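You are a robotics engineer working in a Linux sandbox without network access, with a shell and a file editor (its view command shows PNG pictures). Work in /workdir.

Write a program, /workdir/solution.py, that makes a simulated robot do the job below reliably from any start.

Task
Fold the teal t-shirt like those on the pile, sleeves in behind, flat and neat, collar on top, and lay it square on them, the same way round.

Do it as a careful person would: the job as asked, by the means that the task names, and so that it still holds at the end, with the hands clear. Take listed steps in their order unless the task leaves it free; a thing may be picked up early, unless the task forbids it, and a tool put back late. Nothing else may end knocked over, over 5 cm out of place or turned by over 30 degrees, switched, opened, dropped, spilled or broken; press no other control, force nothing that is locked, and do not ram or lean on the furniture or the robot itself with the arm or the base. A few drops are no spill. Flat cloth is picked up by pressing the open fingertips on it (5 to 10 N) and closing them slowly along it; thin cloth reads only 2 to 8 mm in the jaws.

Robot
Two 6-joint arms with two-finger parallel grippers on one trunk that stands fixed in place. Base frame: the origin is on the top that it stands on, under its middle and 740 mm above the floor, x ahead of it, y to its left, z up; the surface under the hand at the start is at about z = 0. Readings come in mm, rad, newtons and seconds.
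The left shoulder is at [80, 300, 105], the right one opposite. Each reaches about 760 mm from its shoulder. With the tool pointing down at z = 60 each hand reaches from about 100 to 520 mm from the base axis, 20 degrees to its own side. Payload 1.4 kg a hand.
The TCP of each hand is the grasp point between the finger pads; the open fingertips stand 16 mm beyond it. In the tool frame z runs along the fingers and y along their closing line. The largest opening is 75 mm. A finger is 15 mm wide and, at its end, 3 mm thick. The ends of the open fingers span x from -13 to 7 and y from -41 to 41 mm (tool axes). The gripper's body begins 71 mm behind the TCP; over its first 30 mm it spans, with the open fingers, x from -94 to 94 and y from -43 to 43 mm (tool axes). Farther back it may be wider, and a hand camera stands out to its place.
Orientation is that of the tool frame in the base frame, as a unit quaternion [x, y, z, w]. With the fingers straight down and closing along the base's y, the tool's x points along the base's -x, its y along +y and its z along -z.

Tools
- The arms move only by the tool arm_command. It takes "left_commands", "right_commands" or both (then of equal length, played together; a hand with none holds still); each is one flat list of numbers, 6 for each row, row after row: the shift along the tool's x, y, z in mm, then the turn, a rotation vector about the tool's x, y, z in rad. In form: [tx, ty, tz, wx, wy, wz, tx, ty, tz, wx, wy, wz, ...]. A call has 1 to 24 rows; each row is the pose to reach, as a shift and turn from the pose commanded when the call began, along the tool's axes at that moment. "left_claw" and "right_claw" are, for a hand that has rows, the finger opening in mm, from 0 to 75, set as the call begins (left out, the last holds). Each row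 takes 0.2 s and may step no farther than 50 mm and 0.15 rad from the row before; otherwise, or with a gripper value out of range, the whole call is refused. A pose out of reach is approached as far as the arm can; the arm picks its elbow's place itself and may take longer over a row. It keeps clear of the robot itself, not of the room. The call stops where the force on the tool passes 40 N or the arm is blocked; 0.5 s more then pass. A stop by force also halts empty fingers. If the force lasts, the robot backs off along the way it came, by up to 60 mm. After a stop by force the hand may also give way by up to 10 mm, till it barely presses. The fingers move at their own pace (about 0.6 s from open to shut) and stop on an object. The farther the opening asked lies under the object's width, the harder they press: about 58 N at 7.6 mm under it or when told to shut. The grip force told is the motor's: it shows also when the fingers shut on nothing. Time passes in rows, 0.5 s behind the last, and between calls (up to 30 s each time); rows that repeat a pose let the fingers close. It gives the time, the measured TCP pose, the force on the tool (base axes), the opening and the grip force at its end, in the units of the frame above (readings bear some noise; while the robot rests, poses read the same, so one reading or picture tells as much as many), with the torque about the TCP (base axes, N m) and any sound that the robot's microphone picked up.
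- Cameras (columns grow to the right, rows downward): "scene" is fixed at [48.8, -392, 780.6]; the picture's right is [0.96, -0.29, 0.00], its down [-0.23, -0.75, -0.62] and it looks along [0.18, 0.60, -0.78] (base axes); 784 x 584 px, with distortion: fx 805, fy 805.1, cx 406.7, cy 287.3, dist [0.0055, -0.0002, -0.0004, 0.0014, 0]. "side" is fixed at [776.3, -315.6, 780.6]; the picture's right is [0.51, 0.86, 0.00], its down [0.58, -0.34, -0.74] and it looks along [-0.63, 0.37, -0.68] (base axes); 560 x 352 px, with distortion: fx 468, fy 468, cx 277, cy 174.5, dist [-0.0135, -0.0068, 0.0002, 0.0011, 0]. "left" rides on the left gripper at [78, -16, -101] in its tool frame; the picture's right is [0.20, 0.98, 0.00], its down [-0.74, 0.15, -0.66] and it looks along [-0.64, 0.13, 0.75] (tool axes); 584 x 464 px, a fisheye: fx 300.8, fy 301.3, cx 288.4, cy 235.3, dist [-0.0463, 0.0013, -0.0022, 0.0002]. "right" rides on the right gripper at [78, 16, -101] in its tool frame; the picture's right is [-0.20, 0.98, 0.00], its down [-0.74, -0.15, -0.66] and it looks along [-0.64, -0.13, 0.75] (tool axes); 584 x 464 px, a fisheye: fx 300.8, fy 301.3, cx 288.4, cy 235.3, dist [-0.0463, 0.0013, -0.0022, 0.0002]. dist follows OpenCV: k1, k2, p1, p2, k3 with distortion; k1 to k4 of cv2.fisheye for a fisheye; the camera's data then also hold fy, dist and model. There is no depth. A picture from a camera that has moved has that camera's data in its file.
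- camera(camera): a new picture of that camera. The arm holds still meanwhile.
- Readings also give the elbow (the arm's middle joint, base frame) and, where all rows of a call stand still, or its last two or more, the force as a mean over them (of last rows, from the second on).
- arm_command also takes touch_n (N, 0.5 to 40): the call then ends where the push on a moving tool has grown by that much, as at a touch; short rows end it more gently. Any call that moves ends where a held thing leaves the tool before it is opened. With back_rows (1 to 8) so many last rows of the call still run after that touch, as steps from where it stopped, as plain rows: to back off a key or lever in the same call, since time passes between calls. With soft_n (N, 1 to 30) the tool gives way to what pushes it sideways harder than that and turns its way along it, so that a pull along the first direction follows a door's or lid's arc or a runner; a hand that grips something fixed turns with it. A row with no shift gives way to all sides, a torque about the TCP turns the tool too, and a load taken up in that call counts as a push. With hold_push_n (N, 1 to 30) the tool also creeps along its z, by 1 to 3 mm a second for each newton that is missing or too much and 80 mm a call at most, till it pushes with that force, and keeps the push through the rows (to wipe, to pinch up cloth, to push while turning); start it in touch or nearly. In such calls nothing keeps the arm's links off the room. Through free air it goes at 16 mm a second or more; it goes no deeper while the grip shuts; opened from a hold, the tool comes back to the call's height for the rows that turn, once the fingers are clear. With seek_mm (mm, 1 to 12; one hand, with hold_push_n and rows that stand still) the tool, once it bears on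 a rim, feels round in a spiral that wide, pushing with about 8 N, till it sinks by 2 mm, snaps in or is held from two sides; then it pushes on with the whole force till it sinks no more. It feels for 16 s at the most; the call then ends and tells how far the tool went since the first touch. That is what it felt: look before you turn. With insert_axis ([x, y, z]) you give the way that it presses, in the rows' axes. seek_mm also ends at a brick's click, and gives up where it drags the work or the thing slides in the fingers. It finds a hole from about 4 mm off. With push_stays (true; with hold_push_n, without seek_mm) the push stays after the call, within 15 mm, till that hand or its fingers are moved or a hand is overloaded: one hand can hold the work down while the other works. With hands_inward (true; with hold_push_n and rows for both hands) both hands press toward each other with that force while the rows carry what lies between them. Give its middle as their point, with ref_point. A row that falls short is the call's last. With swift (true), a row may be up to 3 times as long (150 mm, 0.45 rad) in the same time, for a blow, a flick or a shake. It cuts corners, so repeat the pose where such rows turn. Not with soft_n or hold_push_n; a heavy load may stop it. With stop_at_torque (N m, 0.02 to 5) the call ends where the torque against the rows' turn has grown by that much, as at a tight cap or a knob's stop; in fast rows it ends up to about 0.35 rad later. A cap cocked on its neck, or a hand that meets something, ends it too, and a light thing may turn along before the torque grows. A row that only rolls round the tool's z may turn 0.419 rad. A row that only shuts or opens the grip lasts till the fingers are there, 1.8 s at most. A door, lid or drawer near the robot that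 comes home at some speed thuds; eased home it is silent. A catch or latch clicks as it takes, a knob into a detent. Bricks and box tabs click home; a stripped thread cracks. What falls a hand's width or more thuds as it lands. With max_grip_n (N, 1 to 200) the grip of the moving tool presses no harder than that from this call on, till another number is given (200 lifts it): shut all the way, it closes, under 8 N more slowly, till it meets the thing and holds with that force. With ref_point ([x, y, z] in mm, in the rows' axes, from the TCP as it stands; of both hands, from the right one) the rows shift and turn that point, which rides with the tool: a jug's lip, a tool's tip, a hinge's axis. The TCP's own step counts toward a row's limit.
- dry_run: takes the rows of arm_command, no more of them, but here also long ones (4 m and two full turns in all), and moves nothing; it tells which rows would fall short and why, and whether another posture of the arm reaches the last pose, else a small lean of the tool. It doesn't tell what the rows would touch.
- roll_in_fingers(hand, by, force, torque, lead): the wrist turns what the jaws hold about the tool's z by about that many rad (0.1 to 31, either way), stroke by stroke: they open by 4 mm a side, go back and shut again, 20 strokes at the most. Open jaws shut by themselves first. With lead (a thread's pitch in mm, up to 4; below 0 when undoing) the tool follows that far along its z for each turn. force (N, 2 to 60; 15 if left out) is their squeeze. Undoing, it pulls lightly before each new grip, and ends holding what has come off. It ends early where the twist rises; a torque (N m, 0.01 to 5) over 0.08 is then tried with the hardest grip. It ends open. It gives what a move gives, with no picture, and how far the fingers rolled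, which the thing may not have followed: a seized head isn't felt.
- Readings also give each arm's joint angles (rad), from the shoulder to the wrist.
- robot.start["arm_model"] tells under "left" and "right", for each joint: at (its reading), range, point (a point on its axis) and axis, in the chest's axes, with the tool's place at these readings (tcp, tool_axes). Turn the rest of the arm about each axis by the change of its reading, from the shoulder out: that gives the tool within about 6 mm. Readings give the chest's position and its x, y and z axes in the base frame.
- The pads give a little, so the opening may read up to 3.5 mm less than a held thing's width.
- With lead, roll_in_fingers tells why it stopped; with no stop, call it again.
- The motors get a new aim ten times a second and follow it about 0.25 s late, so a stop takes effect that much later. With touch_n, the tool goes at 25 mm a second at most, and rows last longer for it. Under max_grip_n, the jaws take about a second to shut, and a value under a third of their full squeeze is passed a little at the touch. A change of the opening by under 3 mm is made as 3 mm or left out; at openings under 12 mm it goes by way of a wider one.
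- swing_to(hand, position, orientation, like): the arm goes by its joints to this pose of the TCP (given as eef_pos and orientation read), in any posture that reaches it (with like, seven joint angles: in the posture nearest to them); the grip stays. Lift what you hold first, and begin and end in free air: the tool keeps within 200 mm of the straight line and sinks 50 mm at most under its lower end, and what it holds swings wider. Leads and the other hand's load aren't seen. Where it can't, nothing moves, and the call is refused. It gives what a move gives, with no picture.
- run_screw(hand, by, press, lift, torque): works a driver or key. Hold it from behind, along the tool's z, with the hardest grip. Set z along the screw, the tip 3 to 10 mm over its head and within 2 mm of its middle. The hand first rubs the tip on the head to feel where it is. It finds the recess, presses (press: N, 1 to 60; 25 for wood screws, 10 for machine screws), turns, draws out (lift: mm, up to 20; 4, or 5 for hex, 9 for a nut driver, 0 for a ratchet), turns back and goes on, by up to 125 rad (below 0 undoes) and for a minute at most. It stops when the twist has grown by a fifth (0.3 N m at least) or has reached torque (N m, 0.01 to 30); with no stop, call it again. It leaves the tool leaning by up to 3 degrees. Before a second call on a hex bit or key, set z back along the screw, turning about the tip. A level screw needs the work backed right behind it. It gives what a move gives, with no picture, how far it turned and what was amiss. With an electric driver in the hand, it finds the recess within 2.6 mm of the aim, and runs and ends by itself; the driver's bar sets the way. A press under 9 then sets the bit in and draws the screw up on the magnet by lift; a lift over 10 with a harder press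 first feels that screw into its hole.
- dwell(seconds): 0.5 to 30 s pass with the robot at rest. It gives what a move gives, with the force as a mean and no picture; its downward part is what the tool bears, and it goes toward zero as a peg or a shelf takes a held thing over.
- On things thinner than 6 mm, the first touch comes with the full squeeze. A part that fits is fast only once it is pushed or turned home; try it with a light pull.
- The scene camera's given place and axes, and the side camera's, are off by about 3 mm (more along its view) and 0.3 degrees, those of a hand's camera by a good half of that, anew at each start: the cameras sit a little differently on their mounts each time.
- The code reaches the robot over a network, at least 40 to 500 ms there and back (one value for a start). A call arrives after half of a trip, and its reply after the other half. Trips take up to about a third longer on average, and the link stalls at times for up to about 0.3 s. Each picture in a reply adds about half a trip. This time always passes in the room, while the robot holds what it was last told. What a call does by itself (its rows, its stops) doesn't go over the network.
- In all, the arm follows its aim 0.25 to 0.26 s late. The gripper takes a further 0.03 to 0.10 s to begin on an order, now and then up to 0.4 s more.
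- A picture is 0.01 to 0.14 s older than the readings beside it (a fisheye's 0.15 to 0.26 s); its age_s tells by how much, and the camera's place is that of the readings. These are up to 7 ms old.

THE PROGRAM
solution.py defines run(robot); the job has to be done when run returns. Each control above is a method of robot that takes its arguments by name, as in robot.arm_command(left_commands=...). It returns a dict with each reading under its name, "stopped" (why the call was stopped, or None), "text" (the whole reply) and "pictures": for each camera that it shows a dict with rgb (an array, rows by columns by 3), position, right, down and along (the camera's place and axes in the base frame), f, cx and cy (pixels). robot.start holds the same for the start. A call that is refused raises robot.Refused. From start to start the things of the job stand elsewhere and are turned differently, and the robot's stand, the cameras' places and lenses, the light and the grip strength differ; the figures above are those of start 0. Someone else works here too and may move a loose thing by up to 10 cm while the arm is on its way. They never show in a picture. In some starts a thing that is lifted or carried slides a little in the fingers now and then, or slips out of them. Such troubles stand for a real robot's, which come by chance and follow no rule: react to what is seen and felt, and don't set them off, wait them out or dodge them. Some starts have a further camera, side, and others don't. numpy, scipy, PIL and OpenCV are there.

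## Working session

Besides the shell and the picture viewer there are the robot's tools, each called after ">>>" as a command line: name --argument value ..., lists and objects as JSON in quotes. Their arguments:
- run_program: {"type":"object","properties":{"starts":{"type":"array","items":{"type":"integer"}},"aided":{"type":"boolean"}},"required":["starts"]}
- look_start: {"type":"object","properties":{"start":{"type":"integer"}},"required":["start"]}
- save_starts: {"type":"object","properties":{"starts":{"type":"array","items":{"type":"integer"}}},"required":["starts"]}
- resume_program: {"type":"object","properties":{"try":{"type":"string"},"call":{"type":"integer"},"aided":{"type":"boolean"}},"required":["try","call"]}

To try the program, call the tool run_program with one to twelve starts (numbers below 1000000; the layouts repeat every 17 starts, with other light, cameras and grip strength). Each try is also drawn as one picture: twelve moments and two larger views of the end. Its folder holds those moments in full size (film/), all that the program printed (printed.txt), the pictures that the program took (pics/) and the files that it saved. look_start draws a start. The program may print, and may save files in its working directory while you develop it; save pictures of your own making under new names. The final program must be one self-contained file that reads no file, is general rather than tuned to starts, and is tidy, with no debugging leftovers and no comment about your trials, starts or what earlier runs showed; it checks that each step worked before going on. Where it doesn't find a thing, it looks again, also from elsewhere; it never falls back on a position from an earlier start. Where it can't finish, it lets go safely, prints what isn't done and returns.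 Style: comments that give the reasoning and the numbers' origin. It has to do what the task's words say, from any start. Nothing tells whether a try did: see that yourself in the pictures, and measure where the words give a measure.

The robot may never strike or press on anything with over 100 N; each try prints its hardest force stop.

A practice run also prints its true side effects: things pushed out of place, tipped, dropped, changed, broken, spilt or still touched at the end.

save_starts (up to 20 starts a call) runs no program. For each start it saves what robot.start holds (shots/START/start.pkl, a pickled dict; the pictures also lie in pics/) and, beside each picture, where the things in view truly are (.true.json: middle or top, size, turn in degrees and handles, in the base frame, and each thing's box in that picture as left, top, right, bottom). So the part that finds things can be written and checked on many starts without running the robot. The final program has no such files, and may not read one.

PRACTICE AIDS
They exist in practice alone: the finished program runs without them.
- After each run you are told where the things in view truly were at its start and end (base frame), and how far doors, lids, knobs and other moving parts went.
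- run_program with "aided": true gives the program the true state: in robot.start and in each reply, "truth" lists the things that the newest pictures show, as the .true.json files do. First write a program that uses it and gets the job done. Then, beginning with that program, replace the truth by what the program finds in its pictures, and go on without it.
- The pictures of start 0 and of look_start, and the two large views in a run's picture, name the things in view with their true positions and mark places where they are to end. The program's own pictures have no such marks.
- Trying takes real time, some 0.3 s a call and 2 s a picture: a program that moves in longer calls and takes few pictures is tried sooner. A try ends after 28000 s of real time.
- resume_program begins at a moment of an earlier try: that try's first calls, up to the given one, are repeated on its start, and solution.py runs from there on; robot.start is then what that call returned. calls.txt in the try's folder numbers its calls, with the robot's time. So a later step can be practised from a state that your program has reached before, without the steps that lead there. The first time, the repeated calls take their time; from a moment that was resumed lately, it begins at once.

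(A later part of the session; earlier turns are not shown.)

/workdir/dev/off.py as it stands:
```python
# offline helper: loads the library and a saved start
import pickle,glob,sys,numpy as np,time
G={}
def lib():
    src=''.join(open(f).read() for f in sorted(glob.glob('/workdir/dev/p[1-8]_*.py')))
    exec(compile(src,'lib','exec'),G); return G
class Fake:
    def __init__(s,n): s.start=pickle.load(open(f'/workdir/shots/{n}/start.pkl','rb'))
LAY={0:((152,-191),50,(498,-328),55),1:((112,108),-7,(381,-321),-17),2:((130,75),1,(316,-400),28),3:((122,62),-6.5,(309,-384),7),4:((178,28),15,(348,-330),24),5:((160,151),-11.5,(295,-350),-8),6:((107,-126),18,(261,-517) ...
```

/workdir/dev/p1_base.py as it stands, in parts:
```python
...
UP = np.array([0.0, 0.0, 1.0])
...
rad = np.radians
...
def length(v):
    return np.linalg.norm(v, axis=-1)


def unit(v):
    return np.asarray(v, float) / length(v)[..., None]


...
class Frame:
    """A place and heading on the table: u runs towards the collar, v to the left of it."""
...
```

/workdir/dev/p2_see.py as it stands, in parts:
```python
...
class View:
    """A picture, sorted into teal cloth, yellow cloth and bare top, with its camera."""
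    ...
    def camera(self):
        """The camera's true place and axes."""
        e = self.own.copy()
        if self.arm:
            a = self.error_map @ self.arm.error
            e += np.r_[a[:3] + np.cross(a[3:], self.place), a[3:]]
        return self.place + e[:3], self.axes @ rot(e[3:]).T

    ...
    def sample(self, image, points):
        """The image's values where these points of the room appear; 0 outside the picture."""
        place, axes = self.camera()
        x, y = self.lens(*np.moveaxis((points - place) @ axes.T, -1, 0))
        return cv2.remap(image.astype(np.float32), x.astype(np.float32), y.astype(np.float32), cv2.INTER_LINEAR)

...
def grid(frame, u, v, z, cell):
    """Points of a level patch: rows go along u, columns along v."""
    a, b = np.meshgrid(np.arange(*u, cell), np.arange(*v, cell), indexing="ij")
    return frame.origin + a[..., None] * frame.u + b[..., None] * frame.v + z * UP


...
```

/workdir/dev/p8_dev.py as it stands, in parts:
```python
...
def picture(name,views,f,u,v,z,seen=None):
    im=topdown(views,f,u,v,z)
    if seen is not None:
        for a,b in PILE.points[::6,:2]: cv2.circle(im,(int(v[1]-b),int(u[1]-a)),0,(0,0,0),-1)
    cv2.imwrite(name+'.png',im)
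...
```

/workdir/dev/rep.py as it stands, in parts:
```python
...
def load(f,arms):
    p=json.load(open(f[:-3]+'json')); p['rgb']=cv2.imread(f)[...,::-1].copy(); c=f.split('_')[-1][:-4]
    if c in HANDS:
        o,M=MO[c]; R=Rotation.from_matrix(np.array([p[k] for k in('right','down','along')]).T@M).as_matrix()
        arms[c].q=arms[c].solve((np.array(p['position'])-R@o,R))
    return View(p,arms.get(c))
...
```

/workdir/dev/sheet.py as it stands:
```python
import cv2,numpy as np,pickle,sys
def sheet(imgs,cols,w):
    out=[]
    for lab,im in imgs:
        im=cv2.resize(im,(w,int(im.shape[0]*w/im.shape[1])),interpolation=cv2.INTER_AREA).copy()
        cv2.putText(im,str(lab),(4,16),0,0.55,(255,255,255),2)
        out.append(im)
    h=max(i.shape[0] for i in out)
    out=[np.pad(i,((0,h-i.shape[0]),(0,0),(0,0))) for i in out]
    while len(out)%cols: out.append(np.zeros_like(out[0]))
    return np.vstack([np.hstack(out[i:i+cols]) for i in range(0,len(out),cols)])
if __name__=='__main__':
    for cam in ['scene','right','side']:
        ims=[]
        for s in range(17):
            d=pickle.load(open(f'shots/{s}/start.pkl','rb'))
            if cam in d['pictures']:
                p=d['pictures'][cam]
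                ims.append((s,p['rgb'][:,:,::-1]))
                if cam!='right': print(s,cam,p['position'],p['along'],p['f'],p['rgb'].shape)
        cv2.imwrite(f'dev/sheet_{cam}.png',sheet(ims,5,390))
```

>>> run_program --starts '[22100,22112,22113,22104,22108,22116,22117,22129,22124,22130,22128,22118]' --aided true

```text
start 22100: the program ran to its end; ended at 182 s after 114 calls; force stops 0; side effects: none; picture: runs/053_start22100/film.png
truly, at the start (base frame, mm): teal t-shirt middle [302.0, -14.0, 2.0], its own corners (two of the hem, then the upper outer ends) [[25.0, -83.0, 2.0], [279.0, -299.0, 2.0], [568.0, -90.0, 3.0], [183.0, 236.0, 3.0]], the middle of its top edge [433.0, 140.0, 2.0], 100% lying open; folded yellow t-shirt middle [498.0, -328.0, 31.0], turned -35.0 degrees; folded red t-shirt middle [507.0, -318.0, 10.0], turned -37.0 degrees; starch tin middle [177.0, 559.0, 159.0], turned -45.0 degrees
truly, at the end (base frame, mm): teal t-shirt middle [494.0, -336.0, 56.0], its own corners (two of the hem, then the upper outer ends) [[552.0, -297.0, 48.0], [543.0, -276.0, 53.0], [482.0, -259.0, 43.0], [570.0, -307.0, 61.0]], the middle of its top edge [577.0, -260.0, 56.0], 26% lying open; starch tin middle [177.0, 559.0, 159.0], turned -45.0 degrees; folded yellow t-shirt middle [498.0, -328.0, 31.0], turned -35.0 degrees; folded red t-shirt middle [507.0, -318.0, 10.0], turned -37.0 degrees; soap tin middle [85.0, 651.0, 139.0], turned -45.0 degrees

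start 22112: the program ran to its end; ended at 218 s after 113 calls; force stops 0; side effects: none; picture: runs/053_start22112/film.png
truly, at the start (base frame, mm): teal t-shirt middle [280.0, -7.0, 2.0], its own corners (two of the hem, then the upper outer ends) [[13.0, -108.0, 2.0], [290.0, -292.0, 2.0], [553.0, -51.0, 3.0], [133.0, 228.0, 3.0]], the middle of its top edge [392.0, 162.0, 2.0], 100% lying open; folded yellow t-shirt middle [421.0, -280.0, 31.0], turned -24.0 degrees; folded red t-shirt middle [431.0, -273.0, 10.0], turned -27.0 degrees; starch tin middle [177.0, 559.0, 159.0], turned -45.0 degrees
truly, at the end (base frame, mm): teal t-shirt middle [406.0, -291.0, 55.0], its own corners (two of the hem, then the upper outer ends) [[432.0, -236.0, 51.0], [438.0, -234.0, 54.0], [396.0, -194.0, 43.0], [495.0, -268.0, 57.0]], the middle of its top edge [474.0, -192.0, 43.0], 27% lying open; folded yellow t-shirt middle [421.0, -281.0, 31.0], turned -24.0 degrees; folded red t-shirt middle [431.0, -273.0, 10.0], turned -27.0 degrees; starch tin middle [177.0, 559.0, 159.0], turned -45.0 degrees; soap tin middle [85.0, 651.0, 139.0], turned -45.0 degrees

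start 22113: the program ran to its end; ended at 195 s after 113 calls; force stops 0; side effects: none; picture: runs/053_start22113/film.png
truly, at the start (base frame, mm): teal t-shirt middle [337.0, 104.0, 2.0], its own corners (two of the hem, then the upper outer ends) [[53.0, 81.0, 2.0], [269.0, -172.0, 2.0], [588.0, -14.0, 3.0], [261.0, 370.0, 3.0]], the middle of its top edge [491.0, 236.0, 2.0], 100% lying open; folded yellow t-shirt middle [475.0, -335.0, 31.0], turned -13.0 degrees; folded red t-shirt middle [487.0, -330.0, 10.0], turned -16.0 degrees; starch tin middle [177.0, 559.0, 159.0], turned -45.0 degrees
truly, at the end (base frame, mm): teal t-shirt middle [462.0, -353.0, 56.0], its own corners (two of the hem, then the upper outer ends) [[473.0, -300.0, 47.0], [469.0, -294.0, 52.0], [447.0, -278.0, 52.0], [525.0, -294.0, 58.0]], the middle of its top edge [498.0, -242.0, 43.0], 28% lying open; starch tin middle [177.0, 559.0, 159.0], turned -45.0 degrees; folded yellow t-shirt middle [475.0, -335.0, 31.0], turned -13.0 degrees; folded red t-shirt middle [487.0, -330.0, 10.0], turned -16.0 degrees; soap tin middle [85.0, 651.0, 139.0], turned -45.0 degrees

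start 22104: the program ran to its end; ended at 169 s after 114 calls; force stops 0; side effects: none; picture: runs/053_start22104/film.png
truly, at the start (base frame, mm): teal t-shirt middle [402.0, 90.0, 2.0], its own corners (two of the hem, then the upper outer ends) [[134.0, 189.0, 2.0], [223.0, -132.0, 2.0], [579.0, -123.0, 3.0], [445.0, 363.0, 3.0]], the middle of its top edge [597.0, 143.0, 2.0], 100% lying open; folded yellow t-shirt middle [348.0, -330.0, 31.0], turned -66.0 degrees; folded red t-shirt middle [360.0, -333.0, 10.0], turned -69.0 degrees; button tin middle [670.0, -460.0, 146.0], turned -90.0 degrees; starch tin middle [670.0, 520.0, 159.0], turned -90.0 degrees; soap tin middle [670.0, 650.0, 139.0], turned -90.0 degrees
truly, at the end (base frame, mm): teal t-shirt middle [336.0, -343.0, 55.0], its own corners (two of the hem, then the upper outer ends) [[396.0, -317.0, 52.0], [419.0, -337.0, 46.0], [392.0, -284.0, 53.0], [409.0, -391.0, 58.0]], the middle of its top edge [450.0, -331.0, 43.0], 26% lying open; folded yellow t-shirt middle [348.0, -330.0, 31.0], turned -66.0 degrees; folded red t-shirt middle [360.0, -333.0, 10.0], turned -69.0 degrees; button tin middle [670.0, -460.0, 146.0], turned -90.0 degrees; starch tin middle [670.0, 520.0, 159.0], turned -90.0 degrees

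start 22108: the program ran to its end; ended at 185 s after 114 calls; force stops 0; side effects: none; picture: runs/053_start22108/film.png
truly, at the start (base frame, mm): teal t-shirt middle [397.0, 91.0, 2.0], its own corners (two of the hem, then the upper outer ends) [[159.0, 248.0, 2.0], [172.0, -84.0, 2.0], [522.0, -156.0, 3.0], [502.0, 348.0, 3.0]], the middle of its top edge [600.0, 99.0, 2.0], 100% lying open; folded yellow t-shirt middle [352.0, -386.0, 31.0], turned -68.0 degrees; folded red t-shirt middle [365.0, -389.0, 10.0], turned -70.0 degrees; button tin middle [670.0, -460.0, 146.0], turned -90.0 degrees; starch tin middle [670.0, 520.0, 159.0], turned -90.0 degrees; soap tin middle [670.0, 650.0, 139.0], turned -90.0 degrees
truly, at the end (base frame, mm): teal t-shirt middle [336.0, -391.0, 57.0], its own corners (two of the hem, then the upper outer ends) [[387.0, -373.0, 43.0], [404.0, -360.0, 46.0], [398.0, -345.0, 49.0], [413.0, -440.0, 55.0]], the middle of its top edge [449.0, -364.0, 43.0], 26% lying open; folded yellow t-shirt middle [352.0, -386.0, 31.0], turned -68.0 degrees; folded red t-shirt middle [365.0, -389.0, 10.0], turned -70.0 degrees; button tin middle [670.0, -460.0, 146.0], turned -90.0 degrees; starch tin middle [670.0, 520.0, 159.0], turned -90.0 degrees

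start 22116: the program ran to its end; ended at 219 s after 113 calls; force stops 0; side effects: none; picture: runs/053_start22116/film.png
truly, at the start (base frame, mm): teal t-shirt middle [382.0, -27.0, 2.0], its own corners (two of the hem, then the upper outer ends) [[192.0, 185.0, 2.0], [120.0, -140.0, 2.0], [439.0, -298.0, 3.0], [548.0, 194.0, 3.0]], the middle of its top edge [580.0, -71.0, 2.0], 100% lying open; folded yellow t-shirt middle [338.0, -437.0, 31.0], turned -85.0 degrees; folded red t-shirt middle [352.0, -441.0, 10.0], turned -88.0 degrees; starch tin middle [670.0, 370.0, 159.0], turned -90.0 degrees; soap tin middle [670.0, 500.0, 139.0], turned -90.0 degrees; button tin middle [670.0, -610.0, 146.0], turned -90.0 degrees
truly, at the end (base frame, mm): teal t-shirt middle [328.0, -433.0, 55.0], its own corners (two of the hem, then the upper outer ends) [[388.0, -442.0, 52.0], [402.0, -429.0, 47.0], [400.0, -377.0, 49.0], [406.0, -474.0, 63.0]], the middle of its top edge [442.0, -445.0, 43.0], 27% lying open; folded yellow t-shirt middle [338.0, -437.0, 31.0], turned -85.0 degrees; folded red t-shirt middle [352.0, -441.0, 10.0], turned -88.0 degrees; starch tin middle [670.0, 370.0, 159.0], turned -90.0 degrees

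start 22117: the program ran to its end; ended at 155 s after 90 calls; force stops 0; side effects: none; picture: runs/053_start22117/film.png
truly, at the start (base frame, mm): teal t-shirt middle [302.0, -14.0, 2.0], its own corners (two of the hem, then the upper outer ends) [[25.0, -83.0, 2.0], [279.0, -299.0, 2.0], [568.0, -90.0, 3.0], [183.0, 236.0, 3.0]], the middle of its top edge [433.0, 140.0, 2.0], 100% lying open; folded yellow t-shirt middle [498.0, -328.0, 31.0], turned -35.0 degrees; folded red t-shirt middle [507.0, -318.0, 10.0], turned -37.0 degrees; starch tin middle [177.0, 559.0, 159.0], turned -45.0 degrees
truly, at the end (base frame, mm): teal t-shirt middle [499.0, -333.0, 56.0], its own corners (two of the hem, then the upper outer ends) [[535.0, -247.0, 53.0], [532.0, -261.0, 59.0], [470.0, -249.0, 55.0], [576.0, -314.0, 65.0]], the middle of its top edge [568.0, -251.0, 43.0], 25% lying open; starch tin middle [177.0, 559.0, 159.0], turned -45.0 degrees; folded yellow t-shirt middle [498.0, -328.0, 31.0], turned -35.0 degrees; folded red t-shirt middle [507.0, -318.0, 10.0], turned -37.0 degrees; soap tin middle [85.0, 651.0, 139.0], turned -45.0 degrees

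start 22129: the program ran to its end; ended at 172 s after 113 calls; force stops 0; side effects: none; picture: runs/053_start22129/film.png
truly, at the start (base frame, mm): teal t-shirt middle [280.0, -7.0, 2.0], its own corners (two of the hem, then the upper outer ends) [[13.0, -108.0, 2.0], [290.0, -292.0, 2.0], [553.0, -51.0, 3.0], [133.0, 228.0, 3.0]], the middle of its top edge [392.0, 162.0, 2.0], 100% lying open; folded yellow t-shirt middle [421.0, -280.0, 31.0], turned -24.0 degrees; folded red t-shirt middle [431.0, -273.0, 10.0], turned -27.0 degrees; starch tin middle [177.0, 559.0, 159.0], turned -45.0 degrees
truly, at the end (base frame, mm): teal t-shirt middle [407.0, -289.0, 56.0], its own corners (two of the hem, then the upper outer ends) [[441.0, -244.0, 45.0], [447.0, -237.0, 48.0], [398.0, -190.0, 44.0], [488.0, -266.0, 59.0]], the middle of its top edge [481.0, -196.0, 43.0], 27% lying open; folded yellow t-shirt middle [421.0, -281.0, 31.0], turned -24.0 degrees; folded red t-shirt middle [431.0, -273.0, 10.0], turned -27.0 degrees; starch tin middle [177.0, 559.0, 159.0], turned -45.0 degrees; soap tin middle [85.0, 651.0, 139.0], turned -45.0 degrees

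start 22124: the program ran to its end; ended at 151 s after 90 calls; force stops 0; side effects: none; picture: runs/053_start22124/film.png
truly, at the start (base frame, mm): teal t-shirt middle [353.0, 84.0, 2.0], its own corners (two of the hem, then the upper outer ends) [[89.0, -23.0, 2.0], [364.0, -193.0, 7.0], [628.0, 45.0, 3.0], [202.0, 316.0, 2.0]], the middle of its top edge [462.0, 255.0, 2.0], 100% lying open; folded yellow t-shirt middle [423.0, -302.0, 31.0], turned -16.0 degrees; folded red t-shirt middle [435.0, -297.0, 10.0], turned -18.0 degrees; starch tin middle [177.0, 559.0, 159.0], turned -45.0 degrees
truly, at the end (base frame, mm): teal t-shirt middle [420.0, -314.0, 55.0], its own corners (two of the hem, then the upper outer ends) [[435.0, -231.0, 48.0], [433.0, -248.0, 50.0], [378.0, -241.0, 57.0], [488.0, -278.0, 54.0]], the middle of its top edge [445.0, -204.0, 43.0], 27% lying open; folded yellow t-shirt middle [423.0, -302.0, 31.0], turned -16.0 degrees; folded red t-shirt middle [435.0, -297.0, 10.0], turned -18.0 degrees; starch tin middle [177.0, 559.0, 159.0], turned -45.0 degrees; soap tin middle [85.0, 651.0, 139.0], turned -45.0 degrees

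start 22130: the program ran to its end; ended at 160 s after 113 calls; force stops 0; side effects: none; picture: runs/053_start22130/film.png
truly, at the start (base frame, mm): teal t-shirt middle [337.0, 104.0, 2.0], its own corners (two of the hem, then the upper outer ends) [[53.0, 81.0, 2.0], [269.0, -172.0, 2.0], [588.0, -14.0, 3.0], [261.0, 370.0, 3.0]], the middle of its top edge [491.0, 236.0, 2.0], 100% lying open; folded yellow t-shirt middle [475.0, -335.0, 31.0], turned -13.0 degrees; folded red t-shirt middle [487.0, -330.0, 10.0], turned -16.0 degrees; starch tin middle [177.0, 559.0, 159.0], turned -45.0 degrees
truly, at the end (base frame, mm): teal t-shirt middle [471.0, -348.0, 55.0], its own corners (two of the hem, then the upper outer ends) [[503.0, -295.0, 49.0], [514.0, -296.0, 48.0], [459.0, -259.0, 44.0], [545.0, -304.0, 58.0]], the middle of its top edge [511.0, -233.0, 43.0], 29% lying open; starch tin middle [177.0, 559.0, 159.0], turned -45.0 degrees; folded yellow t-shirt middle [475.0, -335.0, 31.0], turned -13.0 degrees; folded red t-shirt middle [487.0, -330.0, 10.0], turned -16.0 degrees; soap tin middle [85.0, 651.0, 139.0], turned -45.0 degrees

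start 22128: the program ran to its end; ended at 168 s after 90 calls; force stops 0; side effects: none; picture: runs/053_start22128/film.png
truly, at the start (base frame, mm): teal t-shirt middle [382.0, 68.0, 2.0], its own corners (two of the hem, then the upper outer ends) [[112.0, 160.0, 2.0], [209.0, -159.0, 2.0], [565.0, -140.0, 3.0], [418.0, 342.0, 3.0]], the middle of its top edge [576.0, 127.0, 2.0], 100% lying open; folded yellow t-shirt middle [299.0, -408.0, 31.0], turned -76.0 degrees; folded red t-shirt middle [312.0, -407.0, 10.0], turned -78.0 degrees; button tin middle [620.0, -460.0, 146.0], turned -90.0 degrees; starch tin middle [620.0, 520.0, 159.0], turned -90.0 degrees; soap tin middle [620.0, 650.0, 139.0], turned -90.0 degrees
truly, at the end (base frame, mm): teal t-shirt middle [285.0, -412.0, 57.0], its own corners (two of the hem, then the upper outer ends) [[345.0, -382.0, 52.0], [362.0, -393.0, 45.0], [324.0, -333.0, 56.0], [356.0, -429.0, 60.0]], the middle of its top edge [397.0, -387.0, 43.0], 26% lying open; folded yellow t-shirt middle [299.0, -408.0, 31.0], turned -76.0 degrees; folded red t-shirt middle [312.0, -407.0, 10.0], turned -78.0 degrees; button tin middle [620.0, -460.0, 146.0], turned -90.0 degrees; starch tin middle [620.0, 520.0, 159.0], turned -90.0 degrees

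start 22118: the program ran to its end; ended at 179 s after 99 calls; force stops 0; side effects: none; picture: runs/053_start22118/film.png
truly, at the start (base frame, mm): teal t-shirt middle [342.0, 78.0, 2.0], its own corners (two of the hem, then the upper outer ends) [[134.0, 273.0, 2.0], [91.0, -57.0, 2.0], [423.0, -187.0, 3.0], [489.0, 313.0, 3.0]], the middle of its top edge [543.0, 52.0, 2.0], 100% lying open; folded yellow t-shirt middle [381.0, -321.0, 31.0], turned -107.0 degrees; folded red t-shirt middle [388.0, -331.0, 10.0], turned -109.0 degrees; button tin middle [670.0, -460.0, 146.0], turned -90.0 degrees; starch tin middle [670.0, 520.0, 159.0], turned -90.0 degrees; soap tin middle [670.0, 650.0, 139.0], turned -90.0 degrees
truly, at the end (base frame, mm): teal t-shirt middle [372.0, -322.0, 58.0], its own corners (two of the hem, then the upper outer ends) [[448.0, -332.0, 50.0], [440.0, -341.0, 61.0], [434.0, -298.0, 51.0], [410.0, -379.0, 56.0]], the middle of its top edge [482.0, -354.0, 51.0], 25% lying open; folded yellow t-shirt middle [381.0, -321.0, 31.0], turned -107.0 degrees; folded red t-shirt middle [388.0, -331.0, 10.0], turned -109.0 degrees; button tin middle [670.0, -460.0, 146.0], turned -90.0 degrees
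```

```bash
cd /workdir/dev; python3 pk.py 053
```

```text
22100 L0 60 strip ['-64', '-86', '63', '91']
     [w 171/155 c 2/-8 top 91 neck -26] .. [w 182/155 c -4/-10 top 78 neck -16] .. [w 187/153 c -4/18 top 78 neck -20]  ~-45:-31>-53 [w 185/152 c -8/16 top 78 neck -23]  ~-45:-34>-53 [w 184/152 c -9/14 top 78 neck -24]  ~-45:-35>-53 [w 183/153 c -8/14 top 78 neck -25]
22104 L4 60 strip ['-67', '-88', '65', '83'] Not done: the packet's size is over 25 mm from the pile's
     [w 174/158 c -8/3 top 82 neck -15] .. [w 174/161 c -13/6 top 77 neck -19] .. [w 177/161 c -18/26 top 81 neck -43]  ~-45:-28>-53 [w 180/160 c -21/25 top 81 neck -47]  ~45:29>53 [w 176/163 c -17/22 top 79 neck -33]  ~-45:-31>-53 [w 175/164 c -20/26 top 78 neck -40]
22108 L8 60 strip ['-66', '-86', '65', '88']
     [w 164/147 c -4/8 top 86 neck -17] .. [w 159/147 c -16/10 top 84 neck -25] .. [w 165/148 c -8/20 top 79 neck -19]  ~-45:-31>-53 [w 160/149 c -18/16 top 82 neck -28]  ~45:32>53 [w 167/149 c -6/16 top 78 neck -15]  ~-45:-32>-53 [w 164/149 c -12/16 top 79 neck -22]
22112 L12 60 strip ['-61', '-87', '64', '84']
     [w 177/137 c -2/2 top 78 neck -5] .. [w 185/143 c 10/4 top 76 neck 7] .. [w 191/146 c 10/43 top 72 neck 8]  ~-45:-10>-53 [w 184/136 c 1/31 top 75 neck -1]  ~-45:-21>-53 [w 180/138 c -2/28 top 76 neck -7]  ~-45:-24>-53 [w 180/139 c -5/26 top 77 neck -9]
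22113 L13 60 strip ['-73', '-88', '71', '89']
     [w 181/158 c 14/-6 top 82 neck 3] .. [w 187/159 c 22/-2 top 78 neck 12] .. [w 189/160 c 20/37 top 77 neck 11]  ~-45:-12>-53 [w 187/155 c 10/18 top 76 neck 1]  ~-45:-28>-53 [w 187/153 c 10/16 top 76 neck 0]  ~-45:-31>-53 [w 186/152 c 8/13 top 77 neck 0]
22116 L16 60 strip ['-67', '-87', '64', '90']
     [w 183/156 c -4/-3 top 80 neck -15] .. [w 185/156 c -4/0 top 83 neck -6] .. [w 191/152 c 6/23 top 75 neck 6]  ~-45:-26>-53 [w 188/153 c -1/20 top 79 neck -4]  ~-45:-30>-53 [w 186/154 c -4/20 top 79 neck -9]  ~-45:-30>-53 [w 184/154 c -7/20 top 80 neck -12]
22117 L0 65 strip ['-70', '-83', '71', '88']
     [w 183/153 c -8/-10 top 80 neck -18] .. [w 187/153 c -6/-8 top 79 neck -14] .. [w 187/155 c -2/-4 top 77 neck -13]
22118 L1 65 strip ['-71', '-95', '74', '85']
     [w 178/149 c 16/-4 top 85 neck 13] .. [w 179/148 c 12/-5 top 85 neck 11] .. [w 181/148 c 14/-1 top 80 neck 11]  ~45:-34>-53 [w 176/148 c -2/-2 top 81 neck -6]
22124 L7 65 strip ['68', '89', '-69', '-87']
     [w 188/160 c 8/-10 top 81 neck 9] .. [w 191/161 c 10/-8 top 80 neck 10] .. [w 191/161 c 8/-6 top 74 neck 10]
22128 L11 65 strip ['-66', '-82', '65', '87']
     [w 174/151 c -4/-2 top 80 neck -13] .. [w 177/153 c 4/-2 top 79 neck -5] .. [w 178/157 c 7/-0 top 77 neck -3]
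22129 L12 65 strip ['-62', '-86', '63', '89']
     [w 182/148 c -1/-11 top 78 neck -11] .. [w 184/152 c 7/-8 top 76 neck -1] .. [w 187/149 c 6/48 top 76 neck -2]  ~-45:-7>-53 [w 183/146 c -4/43 top 74 neck -10]  ~-45:-12>-53 [w 181/143 c -8/38 top 76 neck -17]  ~-45:-18>-53 [w 181/143 c -12/32 top 76 neck -20]
22130 L13 65 strip ['-66', '-93', '69', '88'] Not done: the packet's size is over 25 mm from the pile's
     [w 193/151 c 6/-4 top 84 neck 2] .. [w 199/152 c 8/0 top 83 neck 8] .. [w 203/133 c 12/54 top 77 neck 12]  ~-45:-1>-53 [w 202/141 c -7/26 top 80 neck -7]  ~-45:-27>-53 [w 200/142 c -8/22 top 80 neck -9]  ~-45:-30>-53 [w 203/146 c -14/22 top 79 neck -11]
```

View /workdir/dev/v.png

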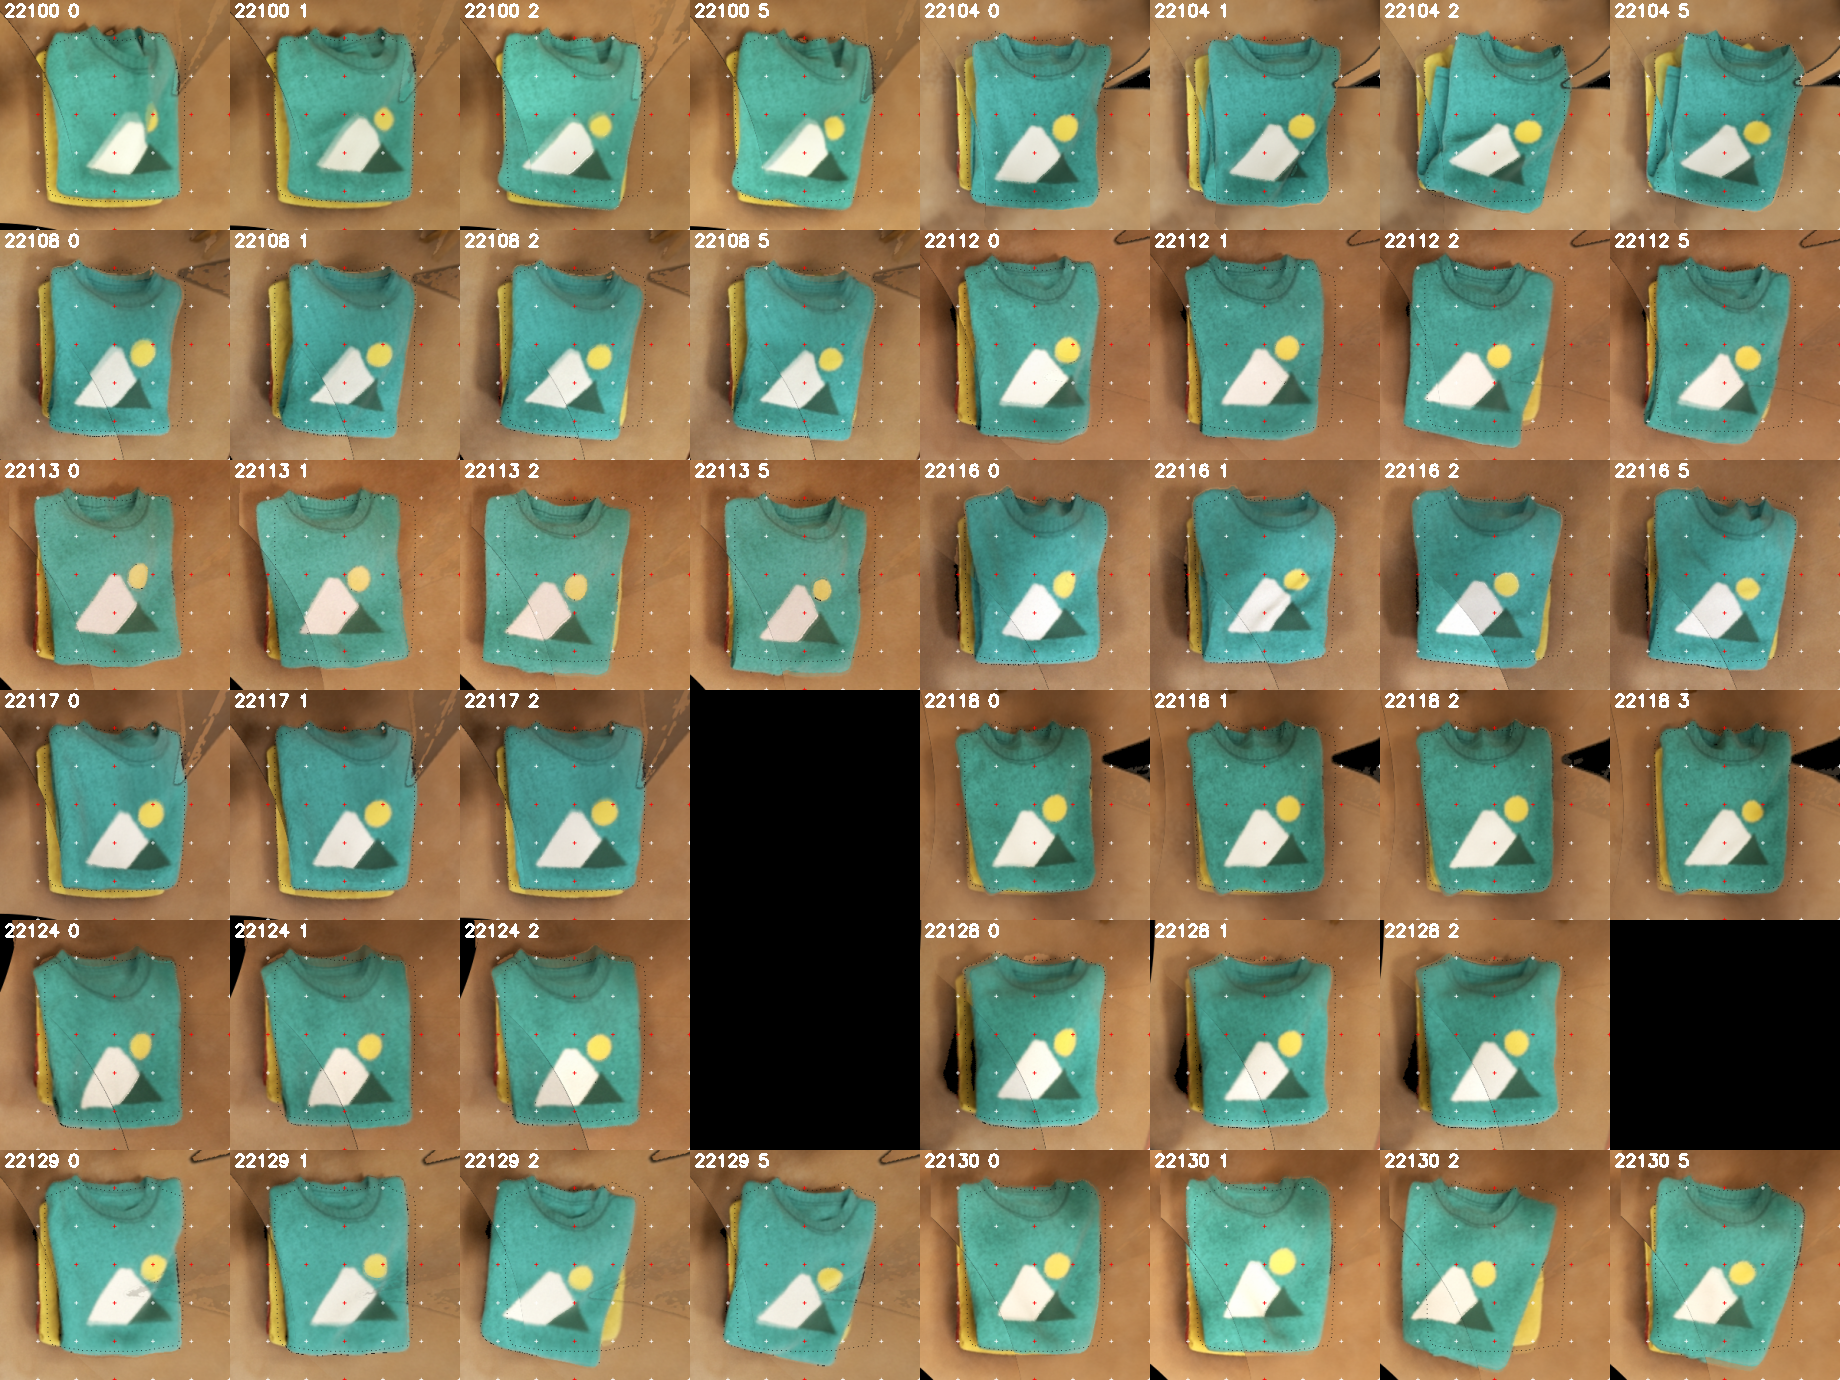

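```bash
cd /workdir/dev; grep -h "stroke 45 -\?10" ../runs/053_start*/log.txt | awk '{printf "%s ", $(NF-3)=="[" ? $(NF-4) : $0; print ""}' | sed 's/  */ /g' | cut -c8-60 | paste - - | head -12; cat > t40.py <<'E'
from off import *
import re
globals().update(lib())
from sheet import sheet
num=lambda s:[float(x) for x in re.findall(r'-?\d+\.?\d*',s)]
def views(f):
    out=[]
    for p,(pl,ax) in pickle.load(open(f,'rb')):
        v=View(p); v.place,v.axes=pl,ax; out.append(v)
    return out
def relief(V,f):
    zs=np.arange(46,100,2.); G_=[]
    for v in V:
        g=np.log(v.picture['rgb'].astype(np.float32).sum(-1)+30); G_.append(cv2.GaussianBlur(g,(0,0),.7)-cv2.GaussianBlur(g,(0,0),3))
    d=V[1].camera()[0]-V[0].camera()[0]; perp=unit(np.cross(d,UP)); blur=lambda a:cv2.GaussianBlur(a,(0,0),5)
    best=None
    for s in np.arange(-4,4.1,1):
        C=[]
        for z in zs:
            P=grid(f,(-125,125),(-110,110),z,1.); a=V[0].sample(G_[0],P-perp*s/2); b=V[1].sample(G_[1],P+perp*s/2)
            a=np.clip(a,-.05,.05); b=np.clip(b,-.05,.05)
            C.append(blur(a*b)/np.sqrt(blur(a*a)*blur(b*b)+1e-10))
        C=np.array(C); q=C.max(0)[40:-40,40:-40].mean()
        if best is None or q>best[0]: best=(q,s,C)
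    q,s,C=best
    return zs[C.argmax(0)],C.max(0),s,q,length(d)
if __name__=='__main__':
  I=[]
  for d in sorted(glob.glob('/workdir/runs/053_start*')):
    L=[l.strip() for l in open(d+'/log.txt')]; p=num([l for l in L if l.startswith('pile')][-1]); f=Frame(p[:2],rad(p[2]))
    H,c,s,q,b=relief(views(d+'/end0.pkl'),f); print(d[-5:],s,round(q,2),round(b))
    im=cv2.applyColorMap(np.clip((H-45)*5,0,255).astype('u1'),cv2.COLORMAP_JET); im[c<.4]=0
    I+=[(d[-5:],im[::-1,::-1].copy())]
  cv2.imwrite('v.png',sheet(I,6,240))
E
time python3 t40.py
```

```text
 45 10 85 [44. 83.] 58.0 [-1. -0. -0.] 	 45 -10 -85 [ 44. -86.] 63.0 [-4. 0. -0.] 
	 45 -10 -85 [ 44. -84.] 60.0 [-3. 1. -1.] 
	 45 -10 -85 [ 45. -84.] 61.0 [-3. 1. -1.] 
 45 10 85 [45. 83.] 60.0 [2. 1. 0.] 	 45 -10 -85 [ 44. -86.] 64.0 [-3. 0. 0.] 
	 45 -10 -85 [ 46. -85.] 65.0 [-3. 0. -1.] 
	 45 -10 -85 [ 45. -85.] 61.0 [-0. 0. -0.] 
	 45 -10 -85 [ 45. -88.] 70.0 [-3. 0. -2.] 
 45 10 85 [46. 86.] 67.0 [-2. -0. -0.] 	 45 -10 -85 [ 45. -86.] 66.0 [-5. 5. -3.] 
	 45 -10 -85 [ 44. -86.] 69.0 [-3. -1. -1.] 
	 45 -10 -85 [ 46. -86.] 65.0 [-1. 1. -1.] 
 45 10 85 [44. 84.] 64.0 [2. 0. 0.] 	 45 -10 -85 [ 44. -86.] 69.0 [-4. -0. -1.] 
	 45 -10 -85 [ 46. -85.] 68.0 [-3. 0. -2.] 
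22100 0.0 0.71 181
22104 4.0 0.57 82
22108 -1.0 0.66 132
22112 0.0 0.73 91
22113 -3.0 0.69 84
22116 1.0 0.64 118
22117 -1.0 0.78 142
22118 -1.0 0.75 83
22124 2.0 0.68 133
22128 -2.0 0.65 129
22129 0.0 0.73 89
22130 0.0 0.74 85
real	1m9.827s
user	1m9.270s
sys	0m0.519s
```

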